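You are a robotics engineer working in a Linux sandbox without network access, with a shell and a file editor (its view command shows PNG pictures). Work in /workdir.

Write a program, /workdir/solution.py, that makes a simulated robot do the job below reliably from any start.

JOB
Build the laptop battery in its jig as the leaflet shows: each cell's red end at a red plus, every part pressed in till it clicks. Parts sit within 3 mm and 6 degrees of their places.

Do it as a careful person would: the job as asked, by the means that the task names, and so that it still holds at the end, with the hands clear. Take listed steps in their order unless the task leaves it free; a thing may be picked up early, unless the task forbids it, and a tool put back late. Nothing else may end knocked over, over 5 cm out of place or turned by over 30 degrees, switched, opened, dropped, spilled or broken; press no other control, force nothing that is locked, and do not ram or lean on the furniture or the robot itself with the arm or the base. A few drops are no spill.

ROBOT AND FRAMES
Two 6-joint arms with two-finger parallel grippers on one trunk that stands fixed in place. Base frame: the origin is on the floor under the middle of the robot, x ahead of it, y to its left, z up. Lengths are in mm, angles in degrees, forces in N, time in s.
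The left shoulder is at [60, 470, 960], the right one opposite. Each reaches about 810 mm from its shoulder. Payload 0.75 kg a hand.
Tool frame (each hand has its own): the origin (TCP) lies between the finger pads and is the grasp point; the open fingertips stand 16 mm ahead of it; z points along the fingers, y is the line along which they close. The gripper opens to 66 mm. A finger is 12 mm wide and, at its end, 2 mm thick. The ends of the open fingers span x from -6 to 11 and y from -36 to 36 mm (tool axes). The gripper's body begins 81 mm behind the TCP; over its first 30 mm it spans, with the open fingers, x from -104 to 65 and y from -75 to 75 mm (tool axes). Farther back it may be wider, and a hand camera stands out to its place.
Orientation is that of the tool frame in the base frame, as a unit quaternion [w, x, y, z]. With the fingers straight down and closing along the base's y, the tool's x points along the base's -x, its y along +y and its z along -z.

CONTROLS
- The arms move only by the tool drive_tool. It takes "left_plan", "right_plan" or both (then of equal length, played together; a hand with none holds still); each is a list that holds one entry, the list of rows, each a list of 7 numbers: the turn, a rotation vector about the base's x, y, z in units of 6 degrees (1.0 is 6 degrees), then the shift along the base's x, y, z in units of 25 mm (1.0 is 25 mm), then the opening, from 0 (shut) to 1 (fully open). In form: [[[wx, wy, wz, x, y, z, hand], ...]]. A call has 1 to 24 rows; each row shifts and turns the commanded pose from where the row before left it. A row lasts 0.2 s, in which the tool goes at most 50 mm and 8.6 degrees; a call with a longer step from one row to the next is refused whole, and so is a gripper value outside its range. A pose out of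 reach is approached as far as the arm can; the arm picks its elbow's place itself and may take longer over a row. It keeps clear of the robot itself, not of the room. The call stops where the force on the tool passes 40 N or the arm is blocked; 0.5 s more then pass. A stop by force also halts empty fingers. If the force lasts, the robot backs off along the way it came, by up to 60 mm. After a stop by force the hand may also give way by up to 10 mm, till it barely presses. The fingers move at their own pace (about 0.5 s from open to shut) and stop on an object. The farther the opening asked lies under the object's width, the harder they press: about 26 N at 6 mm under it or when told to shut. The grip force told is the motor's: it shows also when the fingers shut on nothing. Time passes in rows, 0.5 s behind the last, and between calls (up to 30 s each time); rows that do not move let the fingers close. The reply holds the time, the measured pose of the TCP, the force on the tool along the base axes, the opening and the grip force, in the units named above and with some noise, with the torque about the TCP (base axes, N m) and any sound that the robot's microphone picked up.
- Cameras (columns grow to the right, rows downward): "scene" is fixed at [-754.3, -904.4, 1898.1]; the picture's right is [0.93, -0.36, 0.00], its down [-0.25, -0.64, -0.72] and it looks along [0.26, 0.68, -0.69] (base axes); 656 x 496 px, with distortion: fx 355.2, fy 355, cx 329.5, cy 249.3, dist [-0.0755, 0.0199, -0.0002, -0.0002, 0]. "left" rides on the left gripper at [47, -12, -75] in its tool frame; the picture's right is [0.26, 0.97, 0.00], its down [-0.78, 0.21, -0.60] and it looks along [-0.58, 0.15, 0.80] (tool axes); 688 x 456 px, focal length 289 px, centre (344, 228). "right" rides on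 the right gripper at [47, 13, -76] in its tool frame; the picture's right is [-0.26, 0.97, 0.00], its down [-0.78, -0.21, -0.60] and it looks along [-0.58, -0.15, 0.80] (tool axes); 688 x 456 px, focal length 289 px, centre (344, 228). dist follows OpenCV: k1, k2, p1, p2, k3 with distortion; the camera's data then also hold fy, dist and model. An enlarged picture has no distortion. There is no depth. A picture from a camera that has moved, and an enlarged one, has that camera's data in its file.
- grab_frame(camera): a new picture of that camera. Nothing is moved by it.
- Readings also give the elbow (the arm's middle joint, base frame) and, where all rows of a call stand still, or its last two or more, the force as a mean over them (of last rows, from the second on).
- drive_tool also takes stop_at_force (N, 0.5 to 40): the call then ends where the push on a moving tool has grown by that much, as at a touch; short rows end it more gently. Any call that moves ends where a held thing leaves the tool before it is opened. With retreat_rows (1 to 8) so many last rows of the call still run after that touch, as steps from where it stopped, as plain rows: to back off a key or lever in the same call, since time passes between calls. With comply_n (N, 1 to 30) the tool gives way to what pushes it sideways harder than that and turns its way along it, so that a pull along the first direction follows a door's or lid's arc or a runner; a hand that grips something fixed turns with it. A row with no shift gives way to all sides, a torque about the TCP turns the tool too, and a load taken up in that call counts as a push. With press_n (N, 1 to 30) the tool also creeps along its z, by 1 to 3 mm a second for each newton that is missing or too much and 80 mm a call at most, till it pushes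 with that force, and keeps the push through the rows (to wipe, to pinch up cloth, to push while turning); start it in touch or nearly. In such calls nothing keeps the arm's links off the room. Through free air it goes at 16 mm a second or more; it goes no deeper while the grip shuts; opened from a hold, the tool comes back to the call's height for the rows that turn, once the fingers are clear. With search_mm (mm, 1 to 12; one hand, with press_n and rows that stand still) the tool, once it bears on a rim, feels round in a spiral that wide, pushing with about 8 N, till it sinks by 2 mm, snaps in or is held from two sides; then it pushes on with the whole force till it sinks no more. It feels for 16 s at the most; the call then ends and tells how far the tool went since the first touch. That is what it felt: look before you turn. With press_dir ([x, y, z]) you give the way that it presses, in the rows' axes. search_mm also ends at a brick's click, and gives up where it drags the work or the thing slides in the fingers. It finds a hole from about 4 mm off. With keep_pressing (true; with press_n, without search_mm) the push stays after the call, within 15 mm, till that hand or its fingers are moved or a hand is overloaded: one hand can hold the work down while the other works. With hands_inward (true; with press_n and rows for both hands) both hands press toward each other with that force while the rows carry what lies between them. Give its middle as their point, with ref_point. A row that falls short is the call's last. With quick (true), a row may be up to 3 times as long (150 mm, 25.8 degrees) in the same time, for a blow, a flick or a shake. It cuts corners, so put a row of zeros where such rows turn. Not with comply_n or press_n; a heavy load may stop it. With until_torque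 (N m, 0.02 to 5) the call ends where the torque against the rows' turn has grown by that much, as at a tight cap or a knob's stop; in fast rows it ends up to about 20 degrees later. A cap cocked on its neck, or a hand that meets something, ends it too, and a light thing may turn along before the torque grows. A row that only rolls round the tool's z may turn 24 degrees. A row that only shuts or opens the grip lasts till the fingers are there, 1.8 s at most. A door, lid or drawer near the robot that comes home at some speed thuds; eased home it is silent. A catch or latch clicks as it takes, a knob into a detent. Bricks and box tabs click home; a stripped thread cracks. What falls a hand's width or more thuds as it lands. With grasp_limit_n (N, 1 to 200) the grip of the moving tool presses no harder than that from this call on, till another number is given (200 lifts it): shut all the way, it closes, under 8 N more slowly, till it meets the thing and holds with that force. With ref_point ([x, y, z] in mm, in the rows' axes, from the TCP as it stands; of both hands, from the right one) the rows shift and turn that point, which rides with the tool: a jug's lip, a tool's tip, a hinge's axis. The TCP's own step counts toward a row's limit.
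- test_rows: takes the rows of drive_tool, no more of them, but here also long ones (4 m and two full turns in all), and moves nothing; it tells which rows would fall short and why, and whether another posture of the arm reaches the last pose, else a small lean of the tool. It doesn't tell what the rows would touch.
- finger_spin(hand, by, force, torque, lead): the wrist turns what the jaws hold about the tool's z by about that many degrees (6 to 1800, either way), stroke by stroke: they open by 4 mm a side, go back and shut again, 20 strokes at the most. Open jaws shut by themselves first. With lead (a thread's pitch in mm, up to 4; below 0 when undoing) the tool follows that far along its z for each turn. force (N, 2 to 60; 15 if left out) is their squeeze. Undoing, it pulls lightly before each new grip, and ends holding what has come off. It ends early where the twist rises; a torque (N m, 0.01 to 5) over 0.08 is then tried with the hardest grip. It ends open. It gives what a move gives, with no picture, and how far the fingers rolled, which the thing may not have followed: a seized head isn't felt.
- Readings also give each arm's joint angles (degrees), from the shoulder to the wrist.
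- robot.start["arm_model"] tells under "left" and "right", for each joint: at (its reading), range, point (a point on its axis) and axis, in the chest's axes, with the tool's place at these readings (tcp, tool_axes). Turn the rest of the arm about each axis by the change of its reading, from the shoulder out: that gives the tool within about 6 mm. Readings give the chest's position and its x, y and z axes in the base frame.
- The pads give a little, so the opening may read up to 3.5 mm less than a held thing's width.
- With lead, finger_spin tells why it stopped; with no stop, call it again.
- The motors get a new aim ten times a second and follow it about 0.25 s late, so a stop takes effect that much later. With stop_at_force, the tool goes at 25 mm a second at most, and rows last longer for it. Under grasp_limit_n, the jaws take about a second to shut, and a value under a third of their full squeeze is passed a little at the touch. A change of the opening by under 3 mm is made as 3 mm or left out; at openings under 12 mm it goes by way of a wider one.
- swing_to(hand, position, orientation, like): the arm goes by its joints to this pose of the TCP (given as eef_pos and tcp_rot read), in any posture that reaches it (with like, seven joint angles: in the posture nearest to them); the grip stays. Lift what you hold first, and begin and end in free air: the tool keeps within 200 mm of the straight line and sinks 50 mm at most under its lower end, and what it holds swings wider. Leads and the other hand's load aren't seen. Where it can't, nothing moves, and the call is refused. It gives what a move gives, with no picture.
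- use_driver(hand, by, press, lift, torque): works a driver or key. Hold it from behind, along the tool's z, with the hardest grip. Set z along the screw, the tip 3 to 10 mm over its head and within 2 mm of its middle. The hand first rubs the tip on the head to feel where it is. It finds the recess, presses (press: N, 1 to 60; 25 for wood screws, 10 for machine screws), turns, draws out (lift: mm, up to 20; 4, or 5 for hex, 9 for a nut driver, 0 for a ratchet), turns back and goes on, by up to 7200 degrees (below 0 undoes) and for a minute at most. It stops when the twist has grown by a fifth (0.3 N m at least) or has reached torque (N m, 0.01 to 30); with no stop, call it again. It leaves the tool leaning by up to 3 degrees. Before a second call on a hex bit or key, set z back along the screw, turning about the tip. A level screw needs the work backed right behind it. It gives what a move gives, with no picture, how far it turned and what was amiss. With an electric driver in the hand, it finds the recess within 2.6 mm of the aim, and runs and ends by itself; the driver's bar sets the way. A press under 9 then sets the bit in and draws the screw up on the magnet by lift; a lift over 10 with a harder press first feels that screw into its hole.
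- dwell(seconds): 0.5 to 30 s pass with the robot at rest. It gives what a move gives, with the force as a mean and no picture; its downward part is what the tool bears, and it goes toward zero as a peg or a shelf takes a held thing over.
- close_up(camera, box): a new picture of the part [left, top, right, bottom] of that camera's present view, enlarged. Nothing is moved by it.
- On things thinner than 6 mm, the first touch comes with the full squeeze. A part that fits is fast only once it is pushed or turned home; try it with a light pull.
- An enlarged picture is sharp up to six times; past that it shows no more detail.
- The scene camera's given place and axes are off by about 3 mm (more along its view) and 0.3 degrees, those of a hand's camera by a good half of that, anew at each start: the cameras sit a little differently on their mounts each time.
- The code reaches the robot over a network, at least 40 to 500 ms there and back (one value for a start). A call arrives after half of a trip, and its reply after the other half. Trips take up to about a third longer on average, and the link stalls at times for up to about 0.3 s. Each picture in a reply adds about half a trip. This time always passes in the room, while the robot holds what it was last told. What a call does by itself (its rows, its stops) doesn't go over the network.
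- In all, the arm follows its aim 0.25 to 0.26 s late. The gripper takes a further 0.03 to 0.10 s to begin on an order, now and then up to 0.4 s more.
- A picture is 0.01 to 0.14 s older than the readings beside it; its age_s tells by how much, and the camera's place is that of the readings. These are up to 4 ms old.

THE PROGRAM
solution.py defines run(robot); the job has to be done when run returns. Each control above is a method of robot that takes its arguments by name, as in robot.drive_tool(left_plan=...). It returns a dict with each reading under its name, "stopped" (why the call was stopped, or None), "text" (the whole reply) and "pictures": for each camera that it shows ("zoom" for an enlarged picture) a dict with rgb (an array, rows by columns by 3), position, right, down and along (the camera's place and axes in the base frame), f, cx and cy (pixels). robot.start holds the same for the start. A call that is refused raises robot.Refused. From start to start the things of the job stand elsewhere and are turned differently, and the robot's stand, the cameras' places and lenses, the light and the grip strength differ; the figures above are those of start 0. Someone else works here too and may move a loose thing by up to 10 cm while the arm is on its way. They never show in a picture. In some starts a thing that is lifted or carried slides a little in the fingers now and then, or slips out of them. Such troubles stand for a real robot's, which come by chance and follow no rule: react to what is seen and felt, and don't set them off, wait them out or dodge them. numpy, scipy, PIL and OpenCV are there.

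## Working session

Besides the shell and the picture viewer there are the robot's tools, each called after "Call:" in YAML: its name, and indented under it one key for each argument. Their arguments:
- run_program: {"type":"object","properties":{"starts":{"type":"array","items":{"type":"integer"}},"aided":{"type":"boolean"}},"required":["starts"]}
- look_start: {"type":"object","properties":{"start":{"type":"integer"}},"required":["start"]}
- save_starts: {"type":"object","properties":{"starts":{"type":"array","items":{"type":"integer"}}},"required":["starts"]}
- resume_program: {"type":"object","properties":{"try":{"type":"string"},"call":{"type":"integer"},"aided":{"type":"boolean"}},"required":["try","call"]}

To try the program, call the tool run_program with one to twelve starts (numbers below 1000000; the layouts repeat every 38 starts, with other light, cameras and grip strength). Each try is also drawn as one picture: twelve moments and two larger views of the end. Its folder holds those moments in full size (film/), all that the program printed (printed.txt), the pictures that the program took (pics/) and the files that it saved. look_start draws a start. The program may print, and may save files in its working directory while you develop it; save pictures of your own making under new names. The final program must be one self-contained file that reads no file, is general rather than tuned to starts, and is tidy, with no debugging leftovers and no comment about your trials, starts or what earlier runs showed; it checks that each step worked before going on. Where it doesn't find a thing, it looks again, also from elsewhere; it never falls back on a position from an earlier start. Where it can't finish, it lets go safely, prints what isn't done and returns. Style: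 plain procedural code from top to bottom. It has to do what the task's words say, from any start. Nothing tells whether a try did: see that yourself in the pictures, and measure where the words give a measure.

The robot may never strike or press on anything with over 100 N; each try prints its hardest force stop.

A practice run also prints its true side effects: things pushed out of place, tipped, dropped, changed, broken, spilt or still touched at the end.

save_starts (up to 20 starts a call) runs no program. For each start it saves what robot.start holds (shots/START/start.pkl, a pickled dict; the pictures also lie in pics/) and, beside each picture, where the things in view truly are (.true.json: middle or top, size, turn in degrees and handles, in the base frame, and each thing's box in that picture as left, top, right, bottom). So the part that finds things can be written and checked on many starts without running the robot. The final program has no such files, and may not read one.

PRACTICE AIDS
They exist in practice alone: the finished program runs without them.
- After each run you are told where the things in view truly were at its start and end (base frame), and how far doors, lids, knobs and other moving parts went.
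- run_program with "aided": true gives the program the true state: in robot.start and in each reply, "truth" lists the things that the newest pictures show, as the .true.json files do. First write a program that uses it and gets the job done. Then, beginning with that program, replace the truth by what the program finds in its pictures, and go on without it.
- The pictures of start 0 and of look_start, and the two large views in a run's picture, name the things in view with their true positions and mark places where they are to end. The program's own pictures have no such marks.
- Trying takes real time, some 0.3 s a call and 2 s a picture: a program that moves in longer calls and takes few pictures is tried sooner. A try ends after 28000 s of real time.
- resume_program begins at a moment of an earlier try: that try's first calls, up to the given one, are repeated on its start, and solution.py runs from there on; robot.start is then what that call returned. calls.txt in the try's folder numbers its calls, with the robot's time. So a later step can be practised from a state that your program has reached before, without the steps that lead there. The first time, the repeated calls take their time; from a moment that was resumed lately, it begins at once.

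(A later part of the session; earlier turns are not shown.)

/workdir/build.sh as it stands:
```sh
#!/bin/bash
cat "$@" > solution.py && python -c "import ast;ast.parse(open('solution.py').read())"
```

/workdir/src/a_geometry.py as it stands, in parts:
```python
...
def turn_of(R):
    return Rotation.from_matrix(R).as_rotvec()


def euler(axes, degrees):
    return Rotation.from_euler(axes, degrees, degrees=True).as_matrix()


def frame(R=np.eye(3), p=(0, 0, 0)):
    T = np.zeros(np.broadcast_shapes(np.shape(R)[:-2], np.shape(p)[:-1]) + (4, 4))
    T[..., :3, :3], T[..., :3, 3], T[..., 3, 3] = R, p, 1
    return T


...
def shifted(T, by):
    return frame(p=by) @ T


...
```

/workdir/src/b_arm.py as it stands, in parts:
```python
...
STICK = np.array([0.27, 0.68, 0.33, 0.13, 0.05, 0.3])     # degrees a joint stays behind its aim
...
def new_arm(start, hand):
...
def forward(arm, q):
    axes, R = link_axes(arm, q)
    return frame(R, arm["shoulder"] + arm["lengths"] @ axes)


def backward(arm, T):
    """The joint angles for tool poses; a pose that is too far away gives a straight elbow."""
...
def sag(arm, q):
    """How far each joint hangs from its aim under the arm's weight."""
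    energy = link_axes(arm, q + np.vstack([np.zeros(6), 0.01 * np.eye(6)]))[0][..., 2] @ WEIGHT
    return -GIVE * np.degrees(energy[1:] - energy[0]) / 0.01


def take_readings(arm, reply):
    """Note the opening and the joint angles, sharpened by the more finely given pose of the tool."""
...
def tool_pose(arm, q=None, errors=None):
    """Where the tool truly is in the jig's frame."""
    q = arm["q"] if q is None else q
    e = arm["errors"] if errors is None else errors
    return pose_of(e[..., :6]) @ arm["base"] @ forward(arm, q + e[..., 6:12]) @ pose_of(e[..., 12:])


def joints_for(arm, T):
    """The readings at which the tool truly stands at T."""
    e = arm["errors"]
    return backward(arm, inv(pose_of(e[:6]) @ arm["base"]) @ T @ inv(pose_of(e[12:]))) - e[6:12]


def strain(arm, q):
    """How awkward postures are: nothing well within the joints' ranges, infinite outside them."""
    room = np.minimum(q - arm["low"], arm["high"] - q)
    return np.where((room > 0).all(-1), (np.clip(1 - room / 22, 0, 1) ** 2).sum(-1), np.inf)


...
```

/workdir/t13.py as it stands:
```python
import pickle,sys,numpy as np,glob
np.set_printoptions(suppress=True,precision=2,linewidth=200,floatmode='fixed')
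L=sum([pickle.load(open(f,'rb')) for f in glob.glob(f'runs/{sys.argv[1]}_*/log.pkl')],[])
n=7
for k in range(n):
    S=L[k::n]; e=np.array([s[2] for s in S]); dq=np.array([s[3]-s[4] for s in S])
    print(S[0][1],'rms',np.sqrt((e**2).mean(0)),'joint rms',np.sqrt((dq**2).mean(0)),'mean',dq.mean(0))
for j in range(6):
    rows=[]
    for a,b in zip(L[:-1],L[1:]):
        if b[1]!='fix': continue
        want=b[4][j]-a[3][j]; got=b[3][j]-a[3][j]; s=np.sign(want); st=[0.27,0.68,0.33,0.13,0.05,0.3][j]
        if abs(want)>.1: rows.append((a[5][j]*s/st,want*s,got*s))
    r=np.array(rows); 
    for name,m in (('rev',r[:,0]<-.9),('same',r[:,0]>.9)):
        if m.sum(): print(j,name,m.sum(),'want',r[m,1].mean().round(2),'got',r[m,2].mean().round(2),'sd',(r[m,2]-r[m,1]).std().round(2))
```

Call:
run_program:
  starts: [7]

```text
start 7: the program ran to its end; ended at 242 s after 147 calls; force stops 0; side effects: none; picture: runs/012_start7/film.png
truly, at the start (base frame, mm): controller board middle [300.0, -71.0, 750.0], turned 83.0 degrees; battery connector middle [289.0, -345.0, 745.0], turned -67.0 degrees; contact plate middle [328.0, -153.0, 757.0], turned -90.0 degrees; contact plate middle [328.0, -203.0, 757.0], turned -90.0 degrees; battery cell middle [285.0, 327.0, 757.0], turned -90.0 degrees; battery cell middle [368.0, 292.0, 757.0], turned 90.0 degrees; battery cell middle [418.0, 292.0, 757.0], turned -90.0 degrees; battery cell middle [269.0, 166.0, 757.0], turned -58.0 degrees; battery cell middle [368.0, 202.0, 757.0], turned -90.0 degrees; battery cell middle [418.0, 202.0, 757.0], turned -90.0 degrees; battery lid middle [492.0, 36.0, 755.0], turned -100.0 degrees; battery shell middle [377.0, 22.0, 758.0], turned -90.0 degrees;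 battery parts board middle [413.0, 22.0, 748.0], turned -90.0 degrees
truly, at the end (base frame, mm): controller board middle [300.0, -71.0, 750.0], turned 83.0 degrees; battery cell middle [285.0, 327.0, 757.0], turned -90.0 degrees; battery cell middle [368.0, 292.0, 757.0], turned 90.0 degrees; battery cell middle [418.0, 292.0, 757.0], turned -90.0 degrees; battery cell middle [368.0, 202.0, 757.0], turned -90.0 degrees; battery cell middle [418.0, 202.0, 757.0], turned -90.0 degrees; battery lid middle [492.0, 36.0, 755.0], turned -100.0 degrees; yellow plug middle [563.0, -677.0, 745.0], turned -90.0 degrees; battery shell middle [377.0, 22.0, 758.0], turned -90.0 degrees; battery parts board middle [413.0, 22.0, 748.0], turned -90.0 degrees
  844.50]
 [  10.73    0.56   -2.75    0.12   29.84   89.39    0.11   62.75   -0.02  515.70 -468.70  844.50]
 [   5.41    0.32   -2.90    0.12   29.84   89.39    0.11   62.75   -0.02  515.70 -468.70  844.50]
 [   5.64    0.38   -2.71    0.12   29.84   89.39    0.11   62.75   -0.02  515.70 -468.70  844.50]
 [   5.65    0.45   -2.89    0.12   29.84   89.39    0.11   62.75   -0.02  515.70 -468.70  844.50]
 [   5.38    0.40   -2.83    0.12   29.84   89.39    0.11   62.75   -0.02  515.70 -468.70  844.50]
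 [   5.43    0.52   -2.64    0.12   29.83   89.39    0.11   62.76   -0.02  515.70 -468.70  844.60]
 [   5.46    0.46   -2.51    0.12   29.83   89.39    0.11   62.76   -0.02  515.70 -468.70  844.60]
 [   1.33    0.63   -2.75    0.13   29.82   89.41    0.13   62.77   -0.08  515.50 -468.50  844.60]
 [   0.28    0.44   -2.89    0.13   29.81   89.43    0.13   62.78   -0.08  515.40 -468.50  844.60]
 [   0.47    0.09   -3.01    0.13   29.81   89.43    0.13   62.78   -0.08  515.40 -468.50  844.60]
 [   0.31    0.50   -3.11    0.13   29.81   89.43    0.13   62.78   -0.08  515.40 -468.50  844.60]]
j swing turn
[[  10.85    0.46   -2.54    0.13   29.82   89.48    0.13   62.67   -0.08  515.50 -468.50  844.30]
 [  10.54    0.35   -2.90    0.13   29.82   89.48    0.13   62.67   -0.08  515.50 -468.50  844.30]
 [  10.81    0.53   -2.78    0.13   29.82   89.48    0.13   62.67   -0.08  515.50 -468.50  844.30]
 [  10.71    0.33   -2.86    0.13   29.82   89.48    0.13   62.67   -0.08  515.50 -468.50  844.30]
 [  10.33    0.47   -2.67    0.13   29.82   89.48    0.13   62.67   -0.08  515.50 -468.50  844.30]
 [   1.91    0.20   -3.28    0.12   29.82   89.47    0.00   63.29   -0.10  513.40 -469.00  844.40]
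 [   1.62   -0.09   -3.45    0.12   29.82   89.47    0.00   63.29   -0.10  513.40 -469.00  844.40]
 [   1.61   -0.01   -3.24    0.12   29.82   89.47    0.00   63.29   -0.10  513.40 -469.00  844.40]
 [   1.40    0.20   -3.24    0.12   29.82   89.47    0.00   63.29   -0.10  513.40 -469.00  844.40]
 [   1.57    0.20   -3.48    0.12   29.82   89.47    0.00   63.29   -0.10  513.40 -469.00  844.40]
 [   1.66    0.04   -3.11    0.12   29.82   89.47    0.00   63.29   -0.10  513.40 -469.00  844.40]
 [   1.69   -0.01   -3.37    0.12   29.82   89.47    0.00   63.29   -0.10  513.40 -469.00  844.40]
 [   1.43    0.06   -3.17    0.12   29.82   89.47    0.00   63.29   -0.10  513.40 -469.00  844.40]
 [   2.04    0.20   -3.39    0.12   29.82   89.47    0.00   63.29   -0.10  513.40 -469.00  844.40]]
```

```bash
cd /workdir && cat $(ls -d runs/* | tail -1)/printed.txt | cut -c1-110 | sed 's/  */ /g'
```

```text
start
[[ 1.93 0.30 2.57 0.08 28.45 89.50 0.11 62.76 0.01 517.70 -469.00 855.10]
 [ 2.06 0.37 2.54 0.08 28.45 89.50 0.11 62.76 0.01 517.70 -469.00 855.10]]
a tiny
[[ 2.02 0.27 2.52 0.08 28.45 89.50 0.11 62.76 0.01 517.70 -469.00 855.10]
 [ 1.97 0.77 2.36 0.08 28.45 89.50 0.11 62.76 0.01 517.70 -469.00 855.10]
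 [ 2.25 0.24 2.62 0.08 28.45 89.50 0.11 62.76 0.01 517.70 -469.00 855.10]
 [ 1.89 0.26 2.50 0.08 28.45 89.50 0.11 62.76 0.01 517.70 -469.00 855.10]
 [ 1.89 0.55 2.71 0.08 28.45 89.50 0.11 62.76 0.01 517.70 -469.00 855.10]
 [ 2.05 0.50 2.37 0.08 28.45 89.50 0.11 62.76 0.01 517.70 -469.00 855.10]
 [ 2.14 0.54 2.37 0.08 28.45 89.50 0.11 62.76 0.01 517.70 -469.00 855.10]
 [ 1.97 0.57 2.75 0.08 28.45 89.50 0.11 62.76 0.01 517.70 -469.00 855.10]]
b +-0.7
[[ -1.60 0.69 2.18 0.07 28.45 89.51 0.13 62.77 -0.05 517.60 -469.00 855.10]
 [ -1.31 0.32 2.18 0.07 28.45 89.51 0.13 62.77 -0.05 517.60 -469.00 855.10]
 [ -1.56 0.42 2.29 0.07 28.45 89.51 0.13 62.77 -0.05 517.60 -469.00 855.10]
 [ 2.58 0.27 2.23 0.06 28.40 89.58 0.13 62.76 -0.06 517.30 -469.10 855.20]
 [ -2.12 0.39 2.08 0.06 28.41 89.58 0.13 62.76 -0.06 517.30 -469.10 855.10]
 [ 0.15 0.42 2.58 0.06 28.41 89.58 0.13 62.76 -0.06 517.30 -469.10 855.10]
 [ -0.38 0.70 2.37 0.06 28.41 89.58 0.13 62.76 -0.06 517.30 -469.10 855.10]
 [ -0.26 0.78 2.44 0.06 28.41 89.58 0.13 62.76 -0.06 517.30 -469.10 855.10]]
d 16 rows
[[ -3.90 0.47 1.78 0.06 28.50 89.58 0.10 62.77 -0.10 517.10 -469.20 854.40]
 [ 2.32 0.52 1.86 0.06 28.51 89.58 0.10 62.76 -0.10 517.10 -469.20 854.30]
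 [ -0.66 0.27 1.11 0.06 28.50 89.59 0.10 62.66 -0.10 517.40 -469.20 854.30]
 [ -2.20 0.13 1.69 0.06 28.51 89.59 0.10 62.70 -0.10 517.30 -469.20 854.30]
 [ 3.47 0.40 1.76 0.06 28.54 89.70 0.10 62.68 -0.10 516.60 -469.20 853.50]
 [ -2.91 0.86 1.61 0.06 28.54 89.69 0.10 62.64 -0.10 516.80 -469.20 853.50]
 [ -0.04 0.67 1.32 0.06 28.54 89.69 0.10 62.78 -0.10 516.30 -469.20 853.50]
 [ -0.70 0.09 1.89 0.06 28.55 89.72 0.10 62.68 -0.10 516.50 -469.20 853.30]]
e z+-10
[[ 2.75 0.12 1.47 0.06 28.57 89.69 0.10 62.66 -0.10 516.70 -469.20 853.30]
 [ -1.55 0.53 1.70 0.06 28.55 89.71 0.10 62.57 -0.10 516.90 -469.20 853.30]
 [ -0.72 0.48 2.14 0.08 28.53 89.58 0.11 62.68 -0.09 517.40 -469.00 854.10]
 [ 1.28 0.31 1.64 0.08 28.55 89.55 0.11 62.77 -0.09 517.20 -469.00 854.10]
 [ -0.33 0.08 1.77 0.08 28.55 89.55 0.11 62.84 -0.09 517.00 -469.00 854.10]
 [ -0.69 0.44 1.57 0.08 28.55 89.55 0.11 62.84 -0.09 517.00 -469.00 854.10]
 [ 0.25 0.41 1.63 0.08 28.54 89.57 0.11 62.78 -0.09 517.10 -469.00 854.10]
 [ 0.86 0.62 1.73 0.08 28.56 89.48 0.11 62.86 -0.09 517.30 -469.00 854.30]]
f xy+-20
[[ 10.31 0.35 -2.63 -0.04 29.72 89.64 0.13 62.67 -0.05 514.80 -469.90 844.40]
 [ 10.39 0.47 -2.65 0.05 29.69 89.27 0.10 62.98 0.00 515.90 -469.30 846.30]
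 [ 10.18 0.66 -2.81 0.25 29.82 89.49 0.12 62.71 0.14 515.30 -467.60 844.30]
 [ 10.27 0.88 -2.88 0.15 29.83 89.48 0.12 62.70 0.04 515.40 -468.40 844.20]
 [ 10.07 0.63 -2.80 0.21 29.85 89.25 0.13 62.89 0.12 516.10 -467.90 845.10]
 [ 10.28 0.45 -2.77 0.19 29.85 89.47 0.12 62.69 0.11 515.50 -468.10 844.10]
 [ 10.36 0.54 -2.61 0.28 30.32 88.68 0.11 62.93 0.11 518.40 -467.40 843.90]
 [ 10.08 0.53 -2.78 0.08 30.29 88.98 0.11 62.65 0.01 517.60 -469.00 842.80]]
g xy two calls
[[ 10.59 0.33 -2.73 -0.12 30.20 88.71 0.11 63.02 -0.19 518.10 -470.60 844.70]
 [ 9.96 -0.04 -2.57 -0.21 29.84 89.03 0.09 63.05 -0.22 516.90 -471.40 846.20]
 [ 10.22 0.38 -2.31 -0.27 29.84 89.36 0.09 62.79 -0.30 515.80 -471.90 844.70]
 [ 10.81 0.26 -2.67 -0.05 30.09 89.18 0.10 62.69 -0.10 516.70 -470.10 843.50]
 [ 10.37 0.67 -2.45 -0.03 30.21 89.05 0.11 62.67 -0.09 517.30 -469.90 843.10]
 [ 10.01 0.58 -3.07 0.07 29.73 89.34 0.11 62.85 0.01 515.90 -469.10 845.60]
 [ 10.41 0.11 -2.59 -0.09 29.78 89.37 0.12 62.79 -0.18 515.80 -470.30 845.10]
 [ 9.92 0.66 -2.73 0.05 29.76 89.59 0.12 62.64 -0.06 515.00 -469.20 844.20]]
h swing
[[ 10.48 0.65 -2.35 0.12 29.91 89.28 0.11 62.81 -0.02 516.00 -468.70 844.50]
 [ 10.58 0.48 -2.91 0.04 29.88 89.30 0.12 62.80 -0.06 516.00 -469.30 844.70]
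 [ 10.73 0.59 -2.79 0.12 29.80 89.45 0.13 62.74 0.03 515.50 -468.60 844.60]
 [ 10.89 0.56 -2.73 0.14 29.81 89.42 0.09 62.77 -0.01 515.60 -468.60 844.70]
 [ 10.74 0.26 -2.88 0.10 29.89 89.28 0.12 62.83 0.02 516.00 -468.80 844.70]
 [ 10.61 0.70 -2.50 0.14 29.79 89.47 0.09 62.75 -0.01 515.30 -468.60 844.60]
 [ 10.97 0.54 -2.63 0.15 29.78 89.43 0.10 62.75 -0.00 515.60 -468.50 844.80]
 [ 10.61 0.48 -2.63 0.12 29.84 89.39 0.11 62.75 -0.02 515.70 -468.70 844.50]]
i swing micro
[[ 10.82 0.31 -2.76 0.12 29.84 89.39 0.11 62.75 -0.02 515.70 -468.70 844.50]
 [ 10.44 0.29 -2.72 0.12 29.84 89.39 0.11 62.75 -0.02 515.70 -468.70 844.50]
 [ 10.71 0.64 -2.96 0.12 29.84 89.39 0.11 62.75 -0.02 515.70 -468.70 844.50]
 [ 10.73 0.56 -2.75 0.12 29.84 89.39 0.11 62.75 -0.02 515.70 -468.70 844.50]
 [ 5.41 0.32 -2.90 0.12 29.84 89.39 0.11 62.75 -0.02 515.70 -468.70 844.50]
 [ 5.64 0.38 -2.71 0.12 29.84 89.39 0.11 62.75 -0.02 515.70 -468.70 844.50]
 [ 5.65 0.45 -2.89 0.12 29.84 89.39 0.11 62.75 -0.02 515.70 -468.70 844.50]
 [ 5.38 0.40 -2.83 0.12 29.84 89.39 0.11 62.75 -0.02 515.70 -468.70 844.50]
 [ 5.43 0.52 -2.64 0.12 29.83 89.39 0.11 62.76 -0.02 515.70 -468.70 844.60]
 [ 5.46 0.46 -2.51 0.12 29.83 89.39 0.11 62.76 -0.02 515.70 -468.70 844.60]
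 [ 1.33 0.63 -2.75 0.13 29.82 89.41 0.13 62.77 -0.08 515.50 -468.50 844.60]
 [ 0.28 0.44 -2.89 0.13 29.81 89.43 0.13 62.78 -0.08 515.40 -468.50 844.60]
 [ 0.47 0.09 -3.01 0.13 29.81 89.43 0.13 62.78 -0.08 515.40 -468.50 844.60]
 [ 0.31 0.50 -3.11 0.13 29.81 89.43 0.13 62.78 -0.08 515.40 -468.50 844.60]]
j swing turn
[[ 10.85 0.46 -2.54 0.13 29.82 89.48 0.13 62.67 -0.08 515.50 -468.50 844.30]
 [ 10.54 0.35 -2.90 0.13 29.82 89.48 0.13 62.67 -0.08 515.50 -468.50 844.30]
 [ 10.81 0.53 -2.78 0.13 29.82 89.48 0.13 62.67 -0.08 515.50 -468.50 844.30]
 [ 10.71 0.33 -2.86 0.13 29.82 89.48 0.13 62.67 -0.08 515.50 -468.50 844.30]
 [ 10.33 0.47 -2.67 0.13 29.82 89.48 0.13 62.67 -0.08 515.50 -468.50 844.30]
 [ 1.91 0.20 -3.28 0.12 29.82 89.47 0.00 63.29 -0.10 513.40 -469.00 844.40]
 [ 1.62 -0.09 -3.45 0.12 29.82 89.47 0.00 63.29 -0.10 513.40 -469.00 844.40]
 [ 1.61 -0.01 -3.24 0.12 29.82 89.47 0.00 63.29 -0.10 513.40 -469.00 844.40]
 [ 1.40 0.20 -3.24 0.12 29.82 89.47 0.00 63.29 -0.10 513.40 -469.00 844.40]
 [ 1.57 0.20 -3.48 0.12 29.82 89.47 0.00 63.29 -0.10 513.40 -469.00 844.40]
 [ 1.66 0.04 -3.11 0.12 29.82 89.47 0.00 63.29 -0.10 513.40 -469.00 844.40]
 [ 1.69 -0.01 -3.37 0.12 29.82 89.47 0.00 63.29 -0.10 513.40 -469.00 844.40]
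 [ 1.43 0.06 -3.17 0.12 29.82 89.47 0.00 63.29 -0.10 513.40 -469.00 844.40]
 [ 2.04 0.20 -3.39 0.12 29.82 89.47 0.00 63.29 -0.10 513.40 -469.00 844.40]]
```

```bash
cd /workdir && cat > x3.py <<'EOF'
import time,pickle
def run(robot):
    s=robot.start; h='right'; arm=new_arm(s,h)
    np.set_printoptions(suppress=True,precision=2,linewidth=200,floatmode='fixed')
    out={}
    def sw(tag,q):
        T=forward(arm,q); o=np.roll(Rotation.from_matrix(T[:3,:3]).as_quat(),1)
        r0=robot.swing_to(hand=h,position=T[:3,3].tolist(),orientation=o.tolist(),like=np.insert(q*arm['signs'],2,0).tolist())
        take_readings(arm,r0); q0=arm['q']
        r=robot.dwell(seconds=.5)
        take_readings(arm,r); out.setdefault(tag,[]).append(np.r_[arm['force'][:2],q-base,arm['q']-base,np.abs(q0-arm['q']).max(),r0['time_s']])
    base=backward(arm,frame(euler('Y',180),[520,-470,860.]))
    sw('start',base)
    for j,big,d in ((4,1,.04),(2,1.5,.07),(0,1,.06),(1,2,.14),(3,1,.05),(5,1,.08)):
        q=base.copy(); q[j]+=big
        for i in range(5): q[j]+=d; sw(f'j{j}',q)
        for i in range(16): q[j]-=d; sw(f'j{j}',q)
    for k,v in out.items():
        v=np.array(v); print(k)
        if k[0]=='j':
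            j=int(k[1]); print(v[:,[0,1,2+j,8+j,14,15]].T,'others',np.ptp(v[:,8:14],axis=0))
EOF
./build.sh src/a_geometry.py src/b_arm.py x3.py
```

```text
(no output)
```

Call:
run_program:
  starts: [7]

```text
start 7: the program ran to its end; ended at 307 s after 254 calls; force stops 0; side effects: none; picture: runs/013_start7/film.png
truly, at the start (base frame, mm): controller board middle [300.0, -71.0, 750.0], turned 83.0 degrees; battery connector middle [289.0, -345.0, 745.0], turned -67.0 degrees; contact plate middle [328.0, -153.0, 757.0], turned -90.0 degrees; contact plate middle [328.0, -203.0, 757.0], turned -90.0 degrees; battery cell middle [285.0, 327.0, 757.0], turned -90.0 degrees; battery cell middle [368.0, 292.0, 757.0], turned 90.0 degrees; battery cell middle [418.0, 292.0, 757.0], turned -90.0 degrees; battery cell middle [269.0, 166.0, 757.0], turned -58.0 degrees; battery cell middle [368.0, 202.0, 757.0], turned -90.0 degrees; battery cell middle [418.0, 202.0, 757.0], turned -90.0 degrees; battery lid middle [492.0, 36.0, 755.0], turned -100.0 degrees; battery shell middle [377.0, 22.0, 758.0], turned -90.0 degrees; battery parts board middle [413.0, 22.0, 748.0], turned -90.0 degrees
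truly, at the end (base frame, mm): controller board middle [300.0, -71.0, 750.0], turned 83.0 degrees; battery cell middle [285.0, 327.0, 757.0], turned -90.0 degrees; battery cell middle [368.0, 292.0, 757.0], turned 90.0 degrees; battery cell middle [418.0, 292.0, 757.0], turned -90.0 degrees; battery cell middle [368.0, 202.0, 757.0], turned -90.0 degrees; battery cell middle [418.0, 202.0, 757.0], turned -90.0 degrees; battery lid middle [492.0, 36.0, 755.0], turned -100.0 degrees; yellow plug middle [563.0, -677.0, 745.0], turned -90.0 degrees; battery shell middle [377.0, 22.0, 758.0], turned -90.0 degrees; battery parts board middle [413.0, 22.0, 748.0], turned -90.0 degrees
.56   2.70   2.56   2.42   2.28   2.14   2.00   1.86   1.72   1.58   1.44   1.30   1.16   1.02   0.88   0.74   0.60   0.46]
 [  2.29   2.73   2.85   2.85   3.07   3.10   3.10   3.11   3.09   3.06   3.08   3.07   3.07   3.09   3.07   3.05   2.82   2.81   2.78   2.50   2.31]
 [  0.09   0.01   0.02   0.00   0.05   0.00   0.00   0.00   0.00   0.14   0.00   0.00   0.00   0.10   0.04   0.00   0.18   0.00   0.05   0.00   0.01]
 [155.90 158.30 160.60 163.10 165.50 167.90 170.30 172.70 175.10 177.50 180.00 182.50 184.80 187.20 189.60 192.10 194.40 196.90 199.30 201.70 204.20]] others [0.05 0.81 0.31 0.21 0.71 0.24]
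j3
[[  4.27   4.42   4.91   4.58   4.94   5.03   5.00   4.95   4.93   6.51   6.77   6.59   6.41   6.42   6.30   7.02   7.13   6.77   7.10   6.72   6.60]
 [  0.41   0.61   0.36   0.45   0.36   0.65   0.48   0.77   0.53   0.72   0.65   1.09   0.76   0.56   0.71   0.42   0.28   0.30   0.23   0.31  -0.01]
 [  1.05   1.10   1.15   1.20   1.25   1.20   1.15   1.10   1.05   1.00   0.95   0.90   0.85   0.80   0.75   0.70   0.65   0.60   0.55   0.50   0.45]
 [  1.10   1.10   1.10   1.10   1.10   1.10   1.10   1.10   1.10   1.10   1.10   1.10   1.10   1.10   1.10   0.48   0.48   0.48   0.48   0.48   0.48]
 [  0.08   0.00   0.00   0.00   0.01   0.00   0.02   0.00   0.00   0.00   0.00   0.00   0.00   0.00   0.00   0.00   0.00   0.00   0.00   0.00   0.00]
 [206.60 209.10 211.50 213.90 216.30 218.70 221.10 223.50 225.90 228.20 230.70 233.00 235.40 237.80 240.20 242.70 245.20 247.50 250.00 252.40 254.80]] others [0.03 0.12 0.04 0.62 0.11 0.01]
j5
[[  3.41   3.30   3.04   3.07   3.57   3.21   3.31   3.11   3.22   3.13   3.11   3.36   3.24   3.28   5.15   5.00   5.36   5.13   5.21   4.81   5.05]
 [  0.40   0.43  -0.22  -0.01   0.16   0.17   0.17   0.25   0.24   0.40   0.26   0.43   0.30   0.29   0.94   0.52   0.70   0.72   0.26   0.59   0.83]
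 [  1.08   1.16   1.24   1.32   1.40   1.32   1.24   1.16   1.08   1.00   0.92   0.84   0.76   0.68   0.60   0.52   0.44   0.36   0.28   0.20   0.12]
 [  0.62   0.68   0.68   0.68   0.68   0.68   0.68   0.68   0.68   0.68   0.68   0.68   0.68   0.68   0.57   0.57   0.57   0.57   0.57  -0.02  -0.02]
 [  0.00   0.06   0.00   0.00   0.00   0.00   0.00   0.00   0.00   0.00   0.01   0.00   0.00   0.00   0.00   0.00   0.00   0.00   0.00   0.01   0.00]
 [257.20 259.60 261.90 264.40 266.80 269.20 271.60 273.90 276.40 278.70 281.10 283.50 285.90 288.20 290.60 293.10 295.40 297.90 300.30 302.70 305.10]] others [0.01 0.02 0.01 0.02 0.03 0.70]
```

```bash
cd /workdir && cat $(ls -d runs/* | tail -1)/printed.txt | sed 's/  */ /g' | head -22
```

```text
start
j4
[[-1.77 -1.65 -1.68 0.91 0.78 0.95 0.99 0.87 0.72 -3.45 -3.17 -3.23 -3.16 -3.33 -3.35 -0.49 -0.77 -0.39 -0.43 -0.67 -0.72]
 [ 0.19 -0.07 0.48 0.46 0.14 0.34 0.14 0.30 0.40 0.43 0.17 0.38 0.17 0.00 0.15 0.59 0.16 0.22 0.36 0.40 0.36]
 [ 1.04 1.08 1.12 1.16 1.20 1.16 1.12 1.08 1.04 1.00 0.96 0.92 0.88 0.84 0.80 0.76 0.72 0.68 0.64 0.60 0.56]
 [ 1.01 1.01 1.01 1.01 1.01 1.01 1.01 1.01 1.01 1.13 1.13 1.13 1.13 1.13 1.13 0.83 0.83 0.83 0.83 0.83 0.83]
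 [ 0.12 0.00 0.00 0.00 0.00 0.00 0.00 0.00 0.00 0.00 0.00 0.00 0.00 0.00 0.00 0.00 0.00 0.00 0.00 0.00 0.00]
 [ 4.50 6.90 9.30 11.70 14.10 16.50 18.90 21.30 23.70 26.20 28.60 31.10 33.50 35.90 38.30 40.70 43.10 45.50 47.90 50.30 52.60]] others [0.00 0.04 0.01 0.00 0.30 0.00]
j2
[[ 1.86 1.66 2.69 -1.74 -0.82 -1.43 -5.51 -1.79 -1.75 -8.65 -8.81 -2.71 -6.63 -6.51 -9.26 -9.03 -3.07 -6.99 -7.19 -9.41 -9.31]
 [ 0.18 0.42 0.41 -0.31 0.06 -0.05 -0.13 0.11 0.13 0.08 0.02 -0.01 -0.14 0.05 0.07 -0.38 0.23 -0.07 -0.07 -0.13 0.03]
 [ 1.57 1.64 1.71 1.78 1.85 1.78 1.71 1.64 1.57 1.50 1.43 1.36 1.29 1.22 1.15 1.08 1.01 0.94 0.87 0.80 0.73]
 [ 1.69 1.69 2.00 2.06 2.06 2.06 2.08 2.05 2.05 2.06 2.06 2.02 2.03 2.03 1.69 1.69 1.68 1.68 1.68 1.34 1.34]
 [ 0.07 0.00 0.02 0.01 0.00 0.00 0.00 0.00 0.00 0.00 0.00 0.01 0.00 0.00 0.01 0.00 0.00 0.00 0.00 0.01 0.00]
 [ 55.00 57.40 59.80 62.20 64.60 67.00 69.40 71.70 74.10 76.50 78.90 81.30 83.70 86.10 88.60 91.00 93.30 95.70 98.10 100.50 102.90]] others [0.03 0.07 0.75 0.23 0.52 0.02]
j0
[[ -7.78 -7.76 -8.08 -6.98 -7.32 -7.10 -7.07 -7.52 -7.94 -5.65 -5.57 -8.21 -8.00 -5.93 -5.69 -5.94 -4.13 -4.30 -7.20 -7.31 -7.45]
 [ -0.47 -0.51 -0.52 -0.61 -0.65 -0.66 -0.77 -0.62 -0.39 0.18 -0.27 0.48 0.29 0.08 -0.18 0.15 0.46 0.33 0.33 0.49 0.41]
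 [ 1.06 1.12 1.18 1.24 1.30 1.24 1.18 1.12 1.06 1.00 0.94 0.88 0.82 0.76 0.70 0.64 0.58 0.52 0.46 0.40 0.34]
 [ 0.84 0.84 0.84 0.98 0.98 0.98 0.98 0.98 0.98 0.98 0.98 0.97 0.97 0.97 0.97 0.97 0.97 0.97 0.82 0.82 0.81]
 [ 0.01 0.00 0.00 0.00 0.00 0.00 0.00 0.00 0.00 0.00 0.00 0.00 0.00 0.18 0.00 0.00 0.00 0.00 0.03 0.00 0.00]
 [105.20 107.70 110.10 112.50 115.00 117.40 119.80 122.20 124.60 127.00 129.50 132.00 134.40 136.70 139.10 141.50 143.80 146.20 148.60 151.00 153.40]] others [0.17 0.05 0.11 0.09 0.06 0.10]
```

```bash
cd /workdir && cat > x1.py <<'EOF'
import time,pickle
def swing(robot,arm,q,ways=None,trim=0):
    arm['play']=STICK*ways if ways is not None else np.clip(arm['play']+STICK*(q-arm['q'])/.05,-STICK,STICK)
    aim=q-sag(arm,q)+arm['play']+trim
    T=forward(arm,aim); o=np.roll(Rotation.from_matrix(T[:3,:3]).as_quat(),1)
    r=robot.swing_to(hand=arm['hand'],position=T[:3,3].tolist(),orientation=o.tolist(),like=np.insert(aim*arm['signs'],2,0).tolist())
    take_readings(arm,r); return r
def run(robot):
    s=robot.start; A={h:new_arm(s,h) for h in('left','right')}
    A['left']['other'],A['right']['other']=A['right'],A['left']
    rng=np.random.default_rng(1); log=[]
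    np.set_printoptions(suppress=True,precision=2,linewidth=200,floatmode='fixed')
    for h,sg in (('right',-1),('left',1)):
        arm=A[h]; n=0
        while n<7:
            R=euler('ZXZ',[0,sg*-rng.uniform(0,35),90*rng.choice([-1,0,1])])@euler('Y',180)
            T=frame(R,[rng.uniform(350,520),sg*rng.uniform(0,200),830])
            q=joints_for(arm,T)
            if not strain(arm,q)<.5 or abs(q[5])>150: continue
            n+=1
            t0=swing(robot,arm,joints_for(arm,shifted(T,[0,0,40])))['time_s']
            def show(tag,T):
                P=tool_pose(arm); e=np.r_[np.degrees(turn_of(P[:3,:3]@T[:3,:3].T)),P[:3,3]-T[:3,3]]
                log.append((h,tag,e,arm['q'].copy(),joints_for(arm,T),arm['play'].copy(),arm['force'].copy()))
            show('far',shifted(T,[0,0,40]))
            d=q-joints_for(arm,shifted(T,[0,0,10])); ways=np.where(d<0,-1,1); via=q-ways*np.maximum(np.abs(d),[.3,.3,.5,.6,.5,.8]); trim=0
            for i in range(4):
                swing(robot,arm,via,-ways,trim if i else 0); 
                swing(robot,arm,q,ways,trim); show('try%d'%i,T)
                if i<3: trim=trim+(q-arm['q'])*(1 if i==0 else .6)
            for dz in (-4,-8):
                T2=shifted(T,[0,0,dz]); r=swing(robot,arm,joints_for(arm,T2),ways,trim); show(str(dz),T2)
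            print(h,q,trim*ways,r['time_s']-t0)
            swing(robot,arm,joints_for(arm,shifted(T,[0,0,60])))
        swing(robot,arm,joints_for(arm,frame(euler('Y',180),[300,sg*420,950])))
    pickle.dump(log,open('log.pkl','wb'))
EOF
./build.sh src/a_geometry.py src/b_arm.py x1.py
```

```text
(no output)
```

Call:
run_program:
  starts: [3,8]

```text
start 3: the program ran to its end; ended at 173 s after 170 calls; force stops 0; side effects: none; picture: runs/014_start3/film.png
truly, at the start (base frame, mm): controller board middle [520.0, -414.0, 750.0], turned -161.0 degrees; battery connector middle [507.0, -341.0, 753.0], turned 42.0 degrees; contact plate middle [378.0, -303.0, 757.0], turned -90.0 degrees; contact plate middle [378.0, -353.0, 757.0], turned -90.0 degrees; battery cell middle [319.0, 207.0, 754.0], turned 113.0 degrees; battery cell middle [418.0, 142.0, 757.0], turned 90.0 degrees; battery cell middle [433.0, 240.0, 749.0], turned -113.0 degrees; battery cell middle [368.0, 52.0, 757.0], turned 90.0 degrees; battery cell middle [418.0, 52.0, 757.0], turned -90.0 degrees; battery cell middle [508.0, 39.0, 757.0], turned -27.0 degrees; battery lid middle [584.0, -177.0, 755.0], turned -65.0 degrees; battery shell middle [427.0, -128.0, 758.0], turned -90.0 degrees; battery parts board middle [463.0, -128.0, 748.0], turned -90.0 degrees
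truly, at the end (base frame, mm): controller board middle [520.0, -414.0, 750.0], turned -161.0 degrees; battery connector middle [507.0, -341.0, 753.0], turned 42.0 degrees; contact plate middle [378.0, -303.0, 757.0], turned -90.0 degrees; contact plate middle [378.0, -353.0, 757.0], turned -90.0 degrees; battery cell middle [319.0, 207.0, 754.0], turned 113.0 degrees; battery cell middle [418.0, 142.0, 757.0], turned 90.0 degrees; battery cell middle [433.0, 240.0, 749.0], turned -113.0 degrees; battery cell middle [368.0, 52.0, 757.0], turned 90.0 degrees; battery cell middle [418.0, 52.0, 757.0], turned -90.0 degrees; battery cell middle [519.0, -20.0, 757.0], turned -71.0 degrees; battery lid middle [584.0, -177.0, 755.0], turned -65.0 degrees; battery shell middle [427.0, -128.0, 758.0], turned -90.0 degrees; battery parts board middle [463.0, -128.0, 748.0], turned -90.0 degrees
right [ 34.82  20.33 111.64  23.17  39.93 -72.01] [ 0.10  0.06  0.05  0.03 -0.01  0.14] 9.0
right [ 36.37  29.49  94.05  11.40  50.50 -60.44] [ 0.12  0.09  0.24 -0.00  0.27 -0.05] 8.899999999999999
right [ 42.47  22.26 107.44  15.94  41.64  31.33] [ 0.11  0.06  0.17 -0.05  0.09  0.04] 9.0
right [ 35.60  26.60 100.89  22.41  43.52  20.46] [ 0.17  0.07  0.26 -0.05  0.21  0.09] 9.0
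right [ 48.42  32.97  87.68   8.96  51.71 133.33] [0.04 0.10 0.24 0.12 0.11 0.11] 9.0
right [41.41 28.74 94.92  6.79 51.82 37.42] [ 0.07  0.14  0.13 -0.05  0.07  0.11] 9.0
right [28.07 41.23 72.27  9.79 62.20 23.82] [ 0.13  0.30  0.05  0.01 -0.02  0.12] 8.900000000000006
left [-40.75  40.20  77.68 -25.92  47.95 -25.62] [ 0.10  0.27  0.03 -0.19  0.05 -0.09] 8.899999999999991
left [-48.53  53.58  48.24  -3.87  74.00  42.40] [ 0.14  0.45 -0.11 -0.04 -0.16 -0.02] 8.900000000000006
left [ -32.92   39.46   78.01  -23.13   52.59 -110.35] [ 0.09  0.18  0.19 -0.18  0.11 -0.17] 8.899999999999991
left [-35.62  35.15  89.81 -39.89  42.36  -8.52] [ 0.09  0.19  0.06 -0.28  0.10 -0.40] 8.900000000000006
left [-36.19  36.65  80.23  -2.00  61.85  54.73] [0.12 0.19 0.08 0.16 0.10 0.21] 8.900000000000006
left [ -34.50   43.59   69.88  -20.58   56.18 -114.51] [ 0.11  0.29 -0.05 -0.15 -0.10 -0.20] 8.900000000000006
left [-42.21  52.44  52.16 -14.67  63.92  52.93] [ 0.13  0.30  0.09 -0.02  0.07 -0.20] 8.900000000000006

start 8: the program ran to its end; ended at 184 s after 170 calls; force stops 0; side effects: none; picture: runs/014_start8/film.png
truly, at the start (base frame, mm): controller board middle [310.0, -113.0, 749.0], turned -84.0 degrees; battery connector middle [348.0, 61.0, 753.0], turned 117.0 degrees; contact plate middle [378.0, -153.0, 757.0], turned -90.0 degrees; contact plate middle [378.0, -203.0, 757.0], turned -90.0 degrees; battery cell middle [366.0, 385.0, 749.0], turned -124.0 degrees; battery cell middle [424.0, 336.0, 758.0], turned 71.0 degrees; battery cell middle [541.0, 299.0, 757.0], turned -100.0 degrees; battery cell middle [321.0, 196.0, 757.0], turned 56.0 degrees; battery cell middle [418.0, 202.0, 757.0], turned -90.0 degrees; battery cell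 middle [496.0, 190.0, 757.0], turned 147.0 degrees; battery lid middle [581.0, -85.0, 755.0], turned 89.0 degrees; battery shell middle [427.0, 22.0, 758.0], turned -90.0 degrees; battery parts board middle [463.0, 22.0, 748.0], turned -90.0 degrees
truly, at the end (base frame, mm): controller board middle [310.0, -113.0, 749.0], turned -84.0 degrees; battery connector middle [348.0, 61.0, 753.0], turned 117.0 degrees; contact plate middle [378.0, -153.0, 757.0], turned -90.0 degrees; contact plate middle [378.0, -203.0, 757.0], turned -90.0 degrees; battery cell middle [366.0, 385.0, 749.0], turned -124.0 degrees; battery cell middle [424.0, 336.0, 758.0], turned 71.0 degrees; battery cell middle [541.0, 299.0, 757.0], turned -100.0 degrees; battery cell middle [321.0, 196.0, 757.0], turned 56.0 degrees; battery cell middle [418.0, 202.0, 757.0], turned -90.0 degrees; battery cell middle [496.0, 190.0, 757.0], turned 147.0 degrees; battery lid middle [581.0, -85.0, 755.0], turned 89.0 degrees
right [ 34.84  20.33 111.62  23.15  39.94 -71.97] [ 0.08  0.09  0.07  0.01  0.02 -0.09] 9.7
right [ 36.39  29.49  94.03  11.39  50.52 -60.41] [ 0.04  0.10  0.17  0.10  0.17 -0.06] 9.7
right [ 42.50  22.26 107.41  15.93  41.65  31.36] [-0.01  0.08  0.02  0.13 -0.04  0.17] 9.700000000000003
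right [ 35.62  26.60 100.86  22.40  43.53  20.49] [ 0.03  0.10  0.06 -0.04 -0.04  0.03] 9.600000000000001
right [ 48.43  32.98  87.65   8.95  51.73 133.35] [ 0.07  0.16  0.06 -0.07  0.06  0.09] 9.600000000000001
right [41.43 28.74 94.90  6.79 51.83 37.44] [ 0.10  0.15  0.07 -0.06  0.05  0.01] 9.700000000000003
right [28.09 41.23 72.25  9.79 62.21 23.84] [0.00 0.25 0.09 0.18 0.04 0.18] 9.400000000000006
left [-40.73  40.17  77.73 -25.93  47.95 -25.58] [-0.08  0.19  0.20 -0.11  0.14 -0.09] 9.600000000000009
left [-48.51  53.53  48.32  -3.87  73.96  42.42] [-0.01  0.28  0.17  0.14 -0.01 -0.01] 9.600000000000009
left [ -32.90   39.43   78.05  -23.14   52.59 -110.32] [-0.07  0.23  0.07 -0.18 -0.05 -0.09] 9.5
left [-35.59  35.12  89.84 -39.90  42.36  -8.49] [-0.11  0.13  0.19 -0.03  0.13 -0.09] 9.900000000000006
left [-36.17  36.62  80.26  -2.00  61.84  54.75] [0.09 0.24 0.12 0.25 0.06 0.30] 9.5
left [ -34.48   43.56   69.92  -20.58   56.18 -114.49] [-0.04  0.27  0.13  0.01  0.05  0.14] 9.700000000000017
left [-42.20  52.39  52.24 -14.67  63.90  52.96] [-0.01  0.38  0.09  0.17 -0.05  0.04] 9.699999999999989
```

```bash
cd /workdir; python t13.py 014 2>&1 | head -7
```

```text
far rms [0.15 0.11 0.15 0.73 1.19 1.21] joint rms [0.14 0.20 0.26 0.16 0.18 0.20] mean [-0.04 -0.12  0.03  0.03  0.04 -0.02]
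try0 rms [0.22 0.27 0.17 1.05 0.90 2.47] joint rms [0.12 0.22 0.24 0.22 0.22 0.25] mean [-0.06 -0.18 -0.11  0.01  0.03  0.06]
try1 rms [0.19 0.17 0.17 0.39 0.38 0.41] joint rms [0.11 0.16 0.29 0.30 0.31 0.36] mean [ 0.00 -0.03  0.03 -0.02  0.01 -0.02]
try2 rms [0.16 0.14 0.16 0.27 0.30 0.34] joint rms [0.08 0.12 0.24 0.21 0.29 0.26] mean [ 0.01  0.01 -0.01 -0.05  0.03  0.02]
try3 rms [0.16 0.12 0.14 0.36 0.40 0.41] joint rms [0.09 0.06 0.16 0.25 0.20 0.29] mean [-0.03 -0.02  0.05  0.14 -0.07 -0.11]
-4 rms [0.18 0.17 0.13 0.58 0.61 0.69] joint rms [0.09 0.09 0.18 0.26 0.19 0.30] mean [ 0.01 -0.01  0.08  0.12 -0.04 -0.08]
-8 rms [0.17 0.16 0.15 0.52 0.66 0.83] joint rms [0.09 0.10 0.21 0.24 0.22 0.28] mean [ 0.02  0.01  0.08  0.11 -0.07 -0.08]
```

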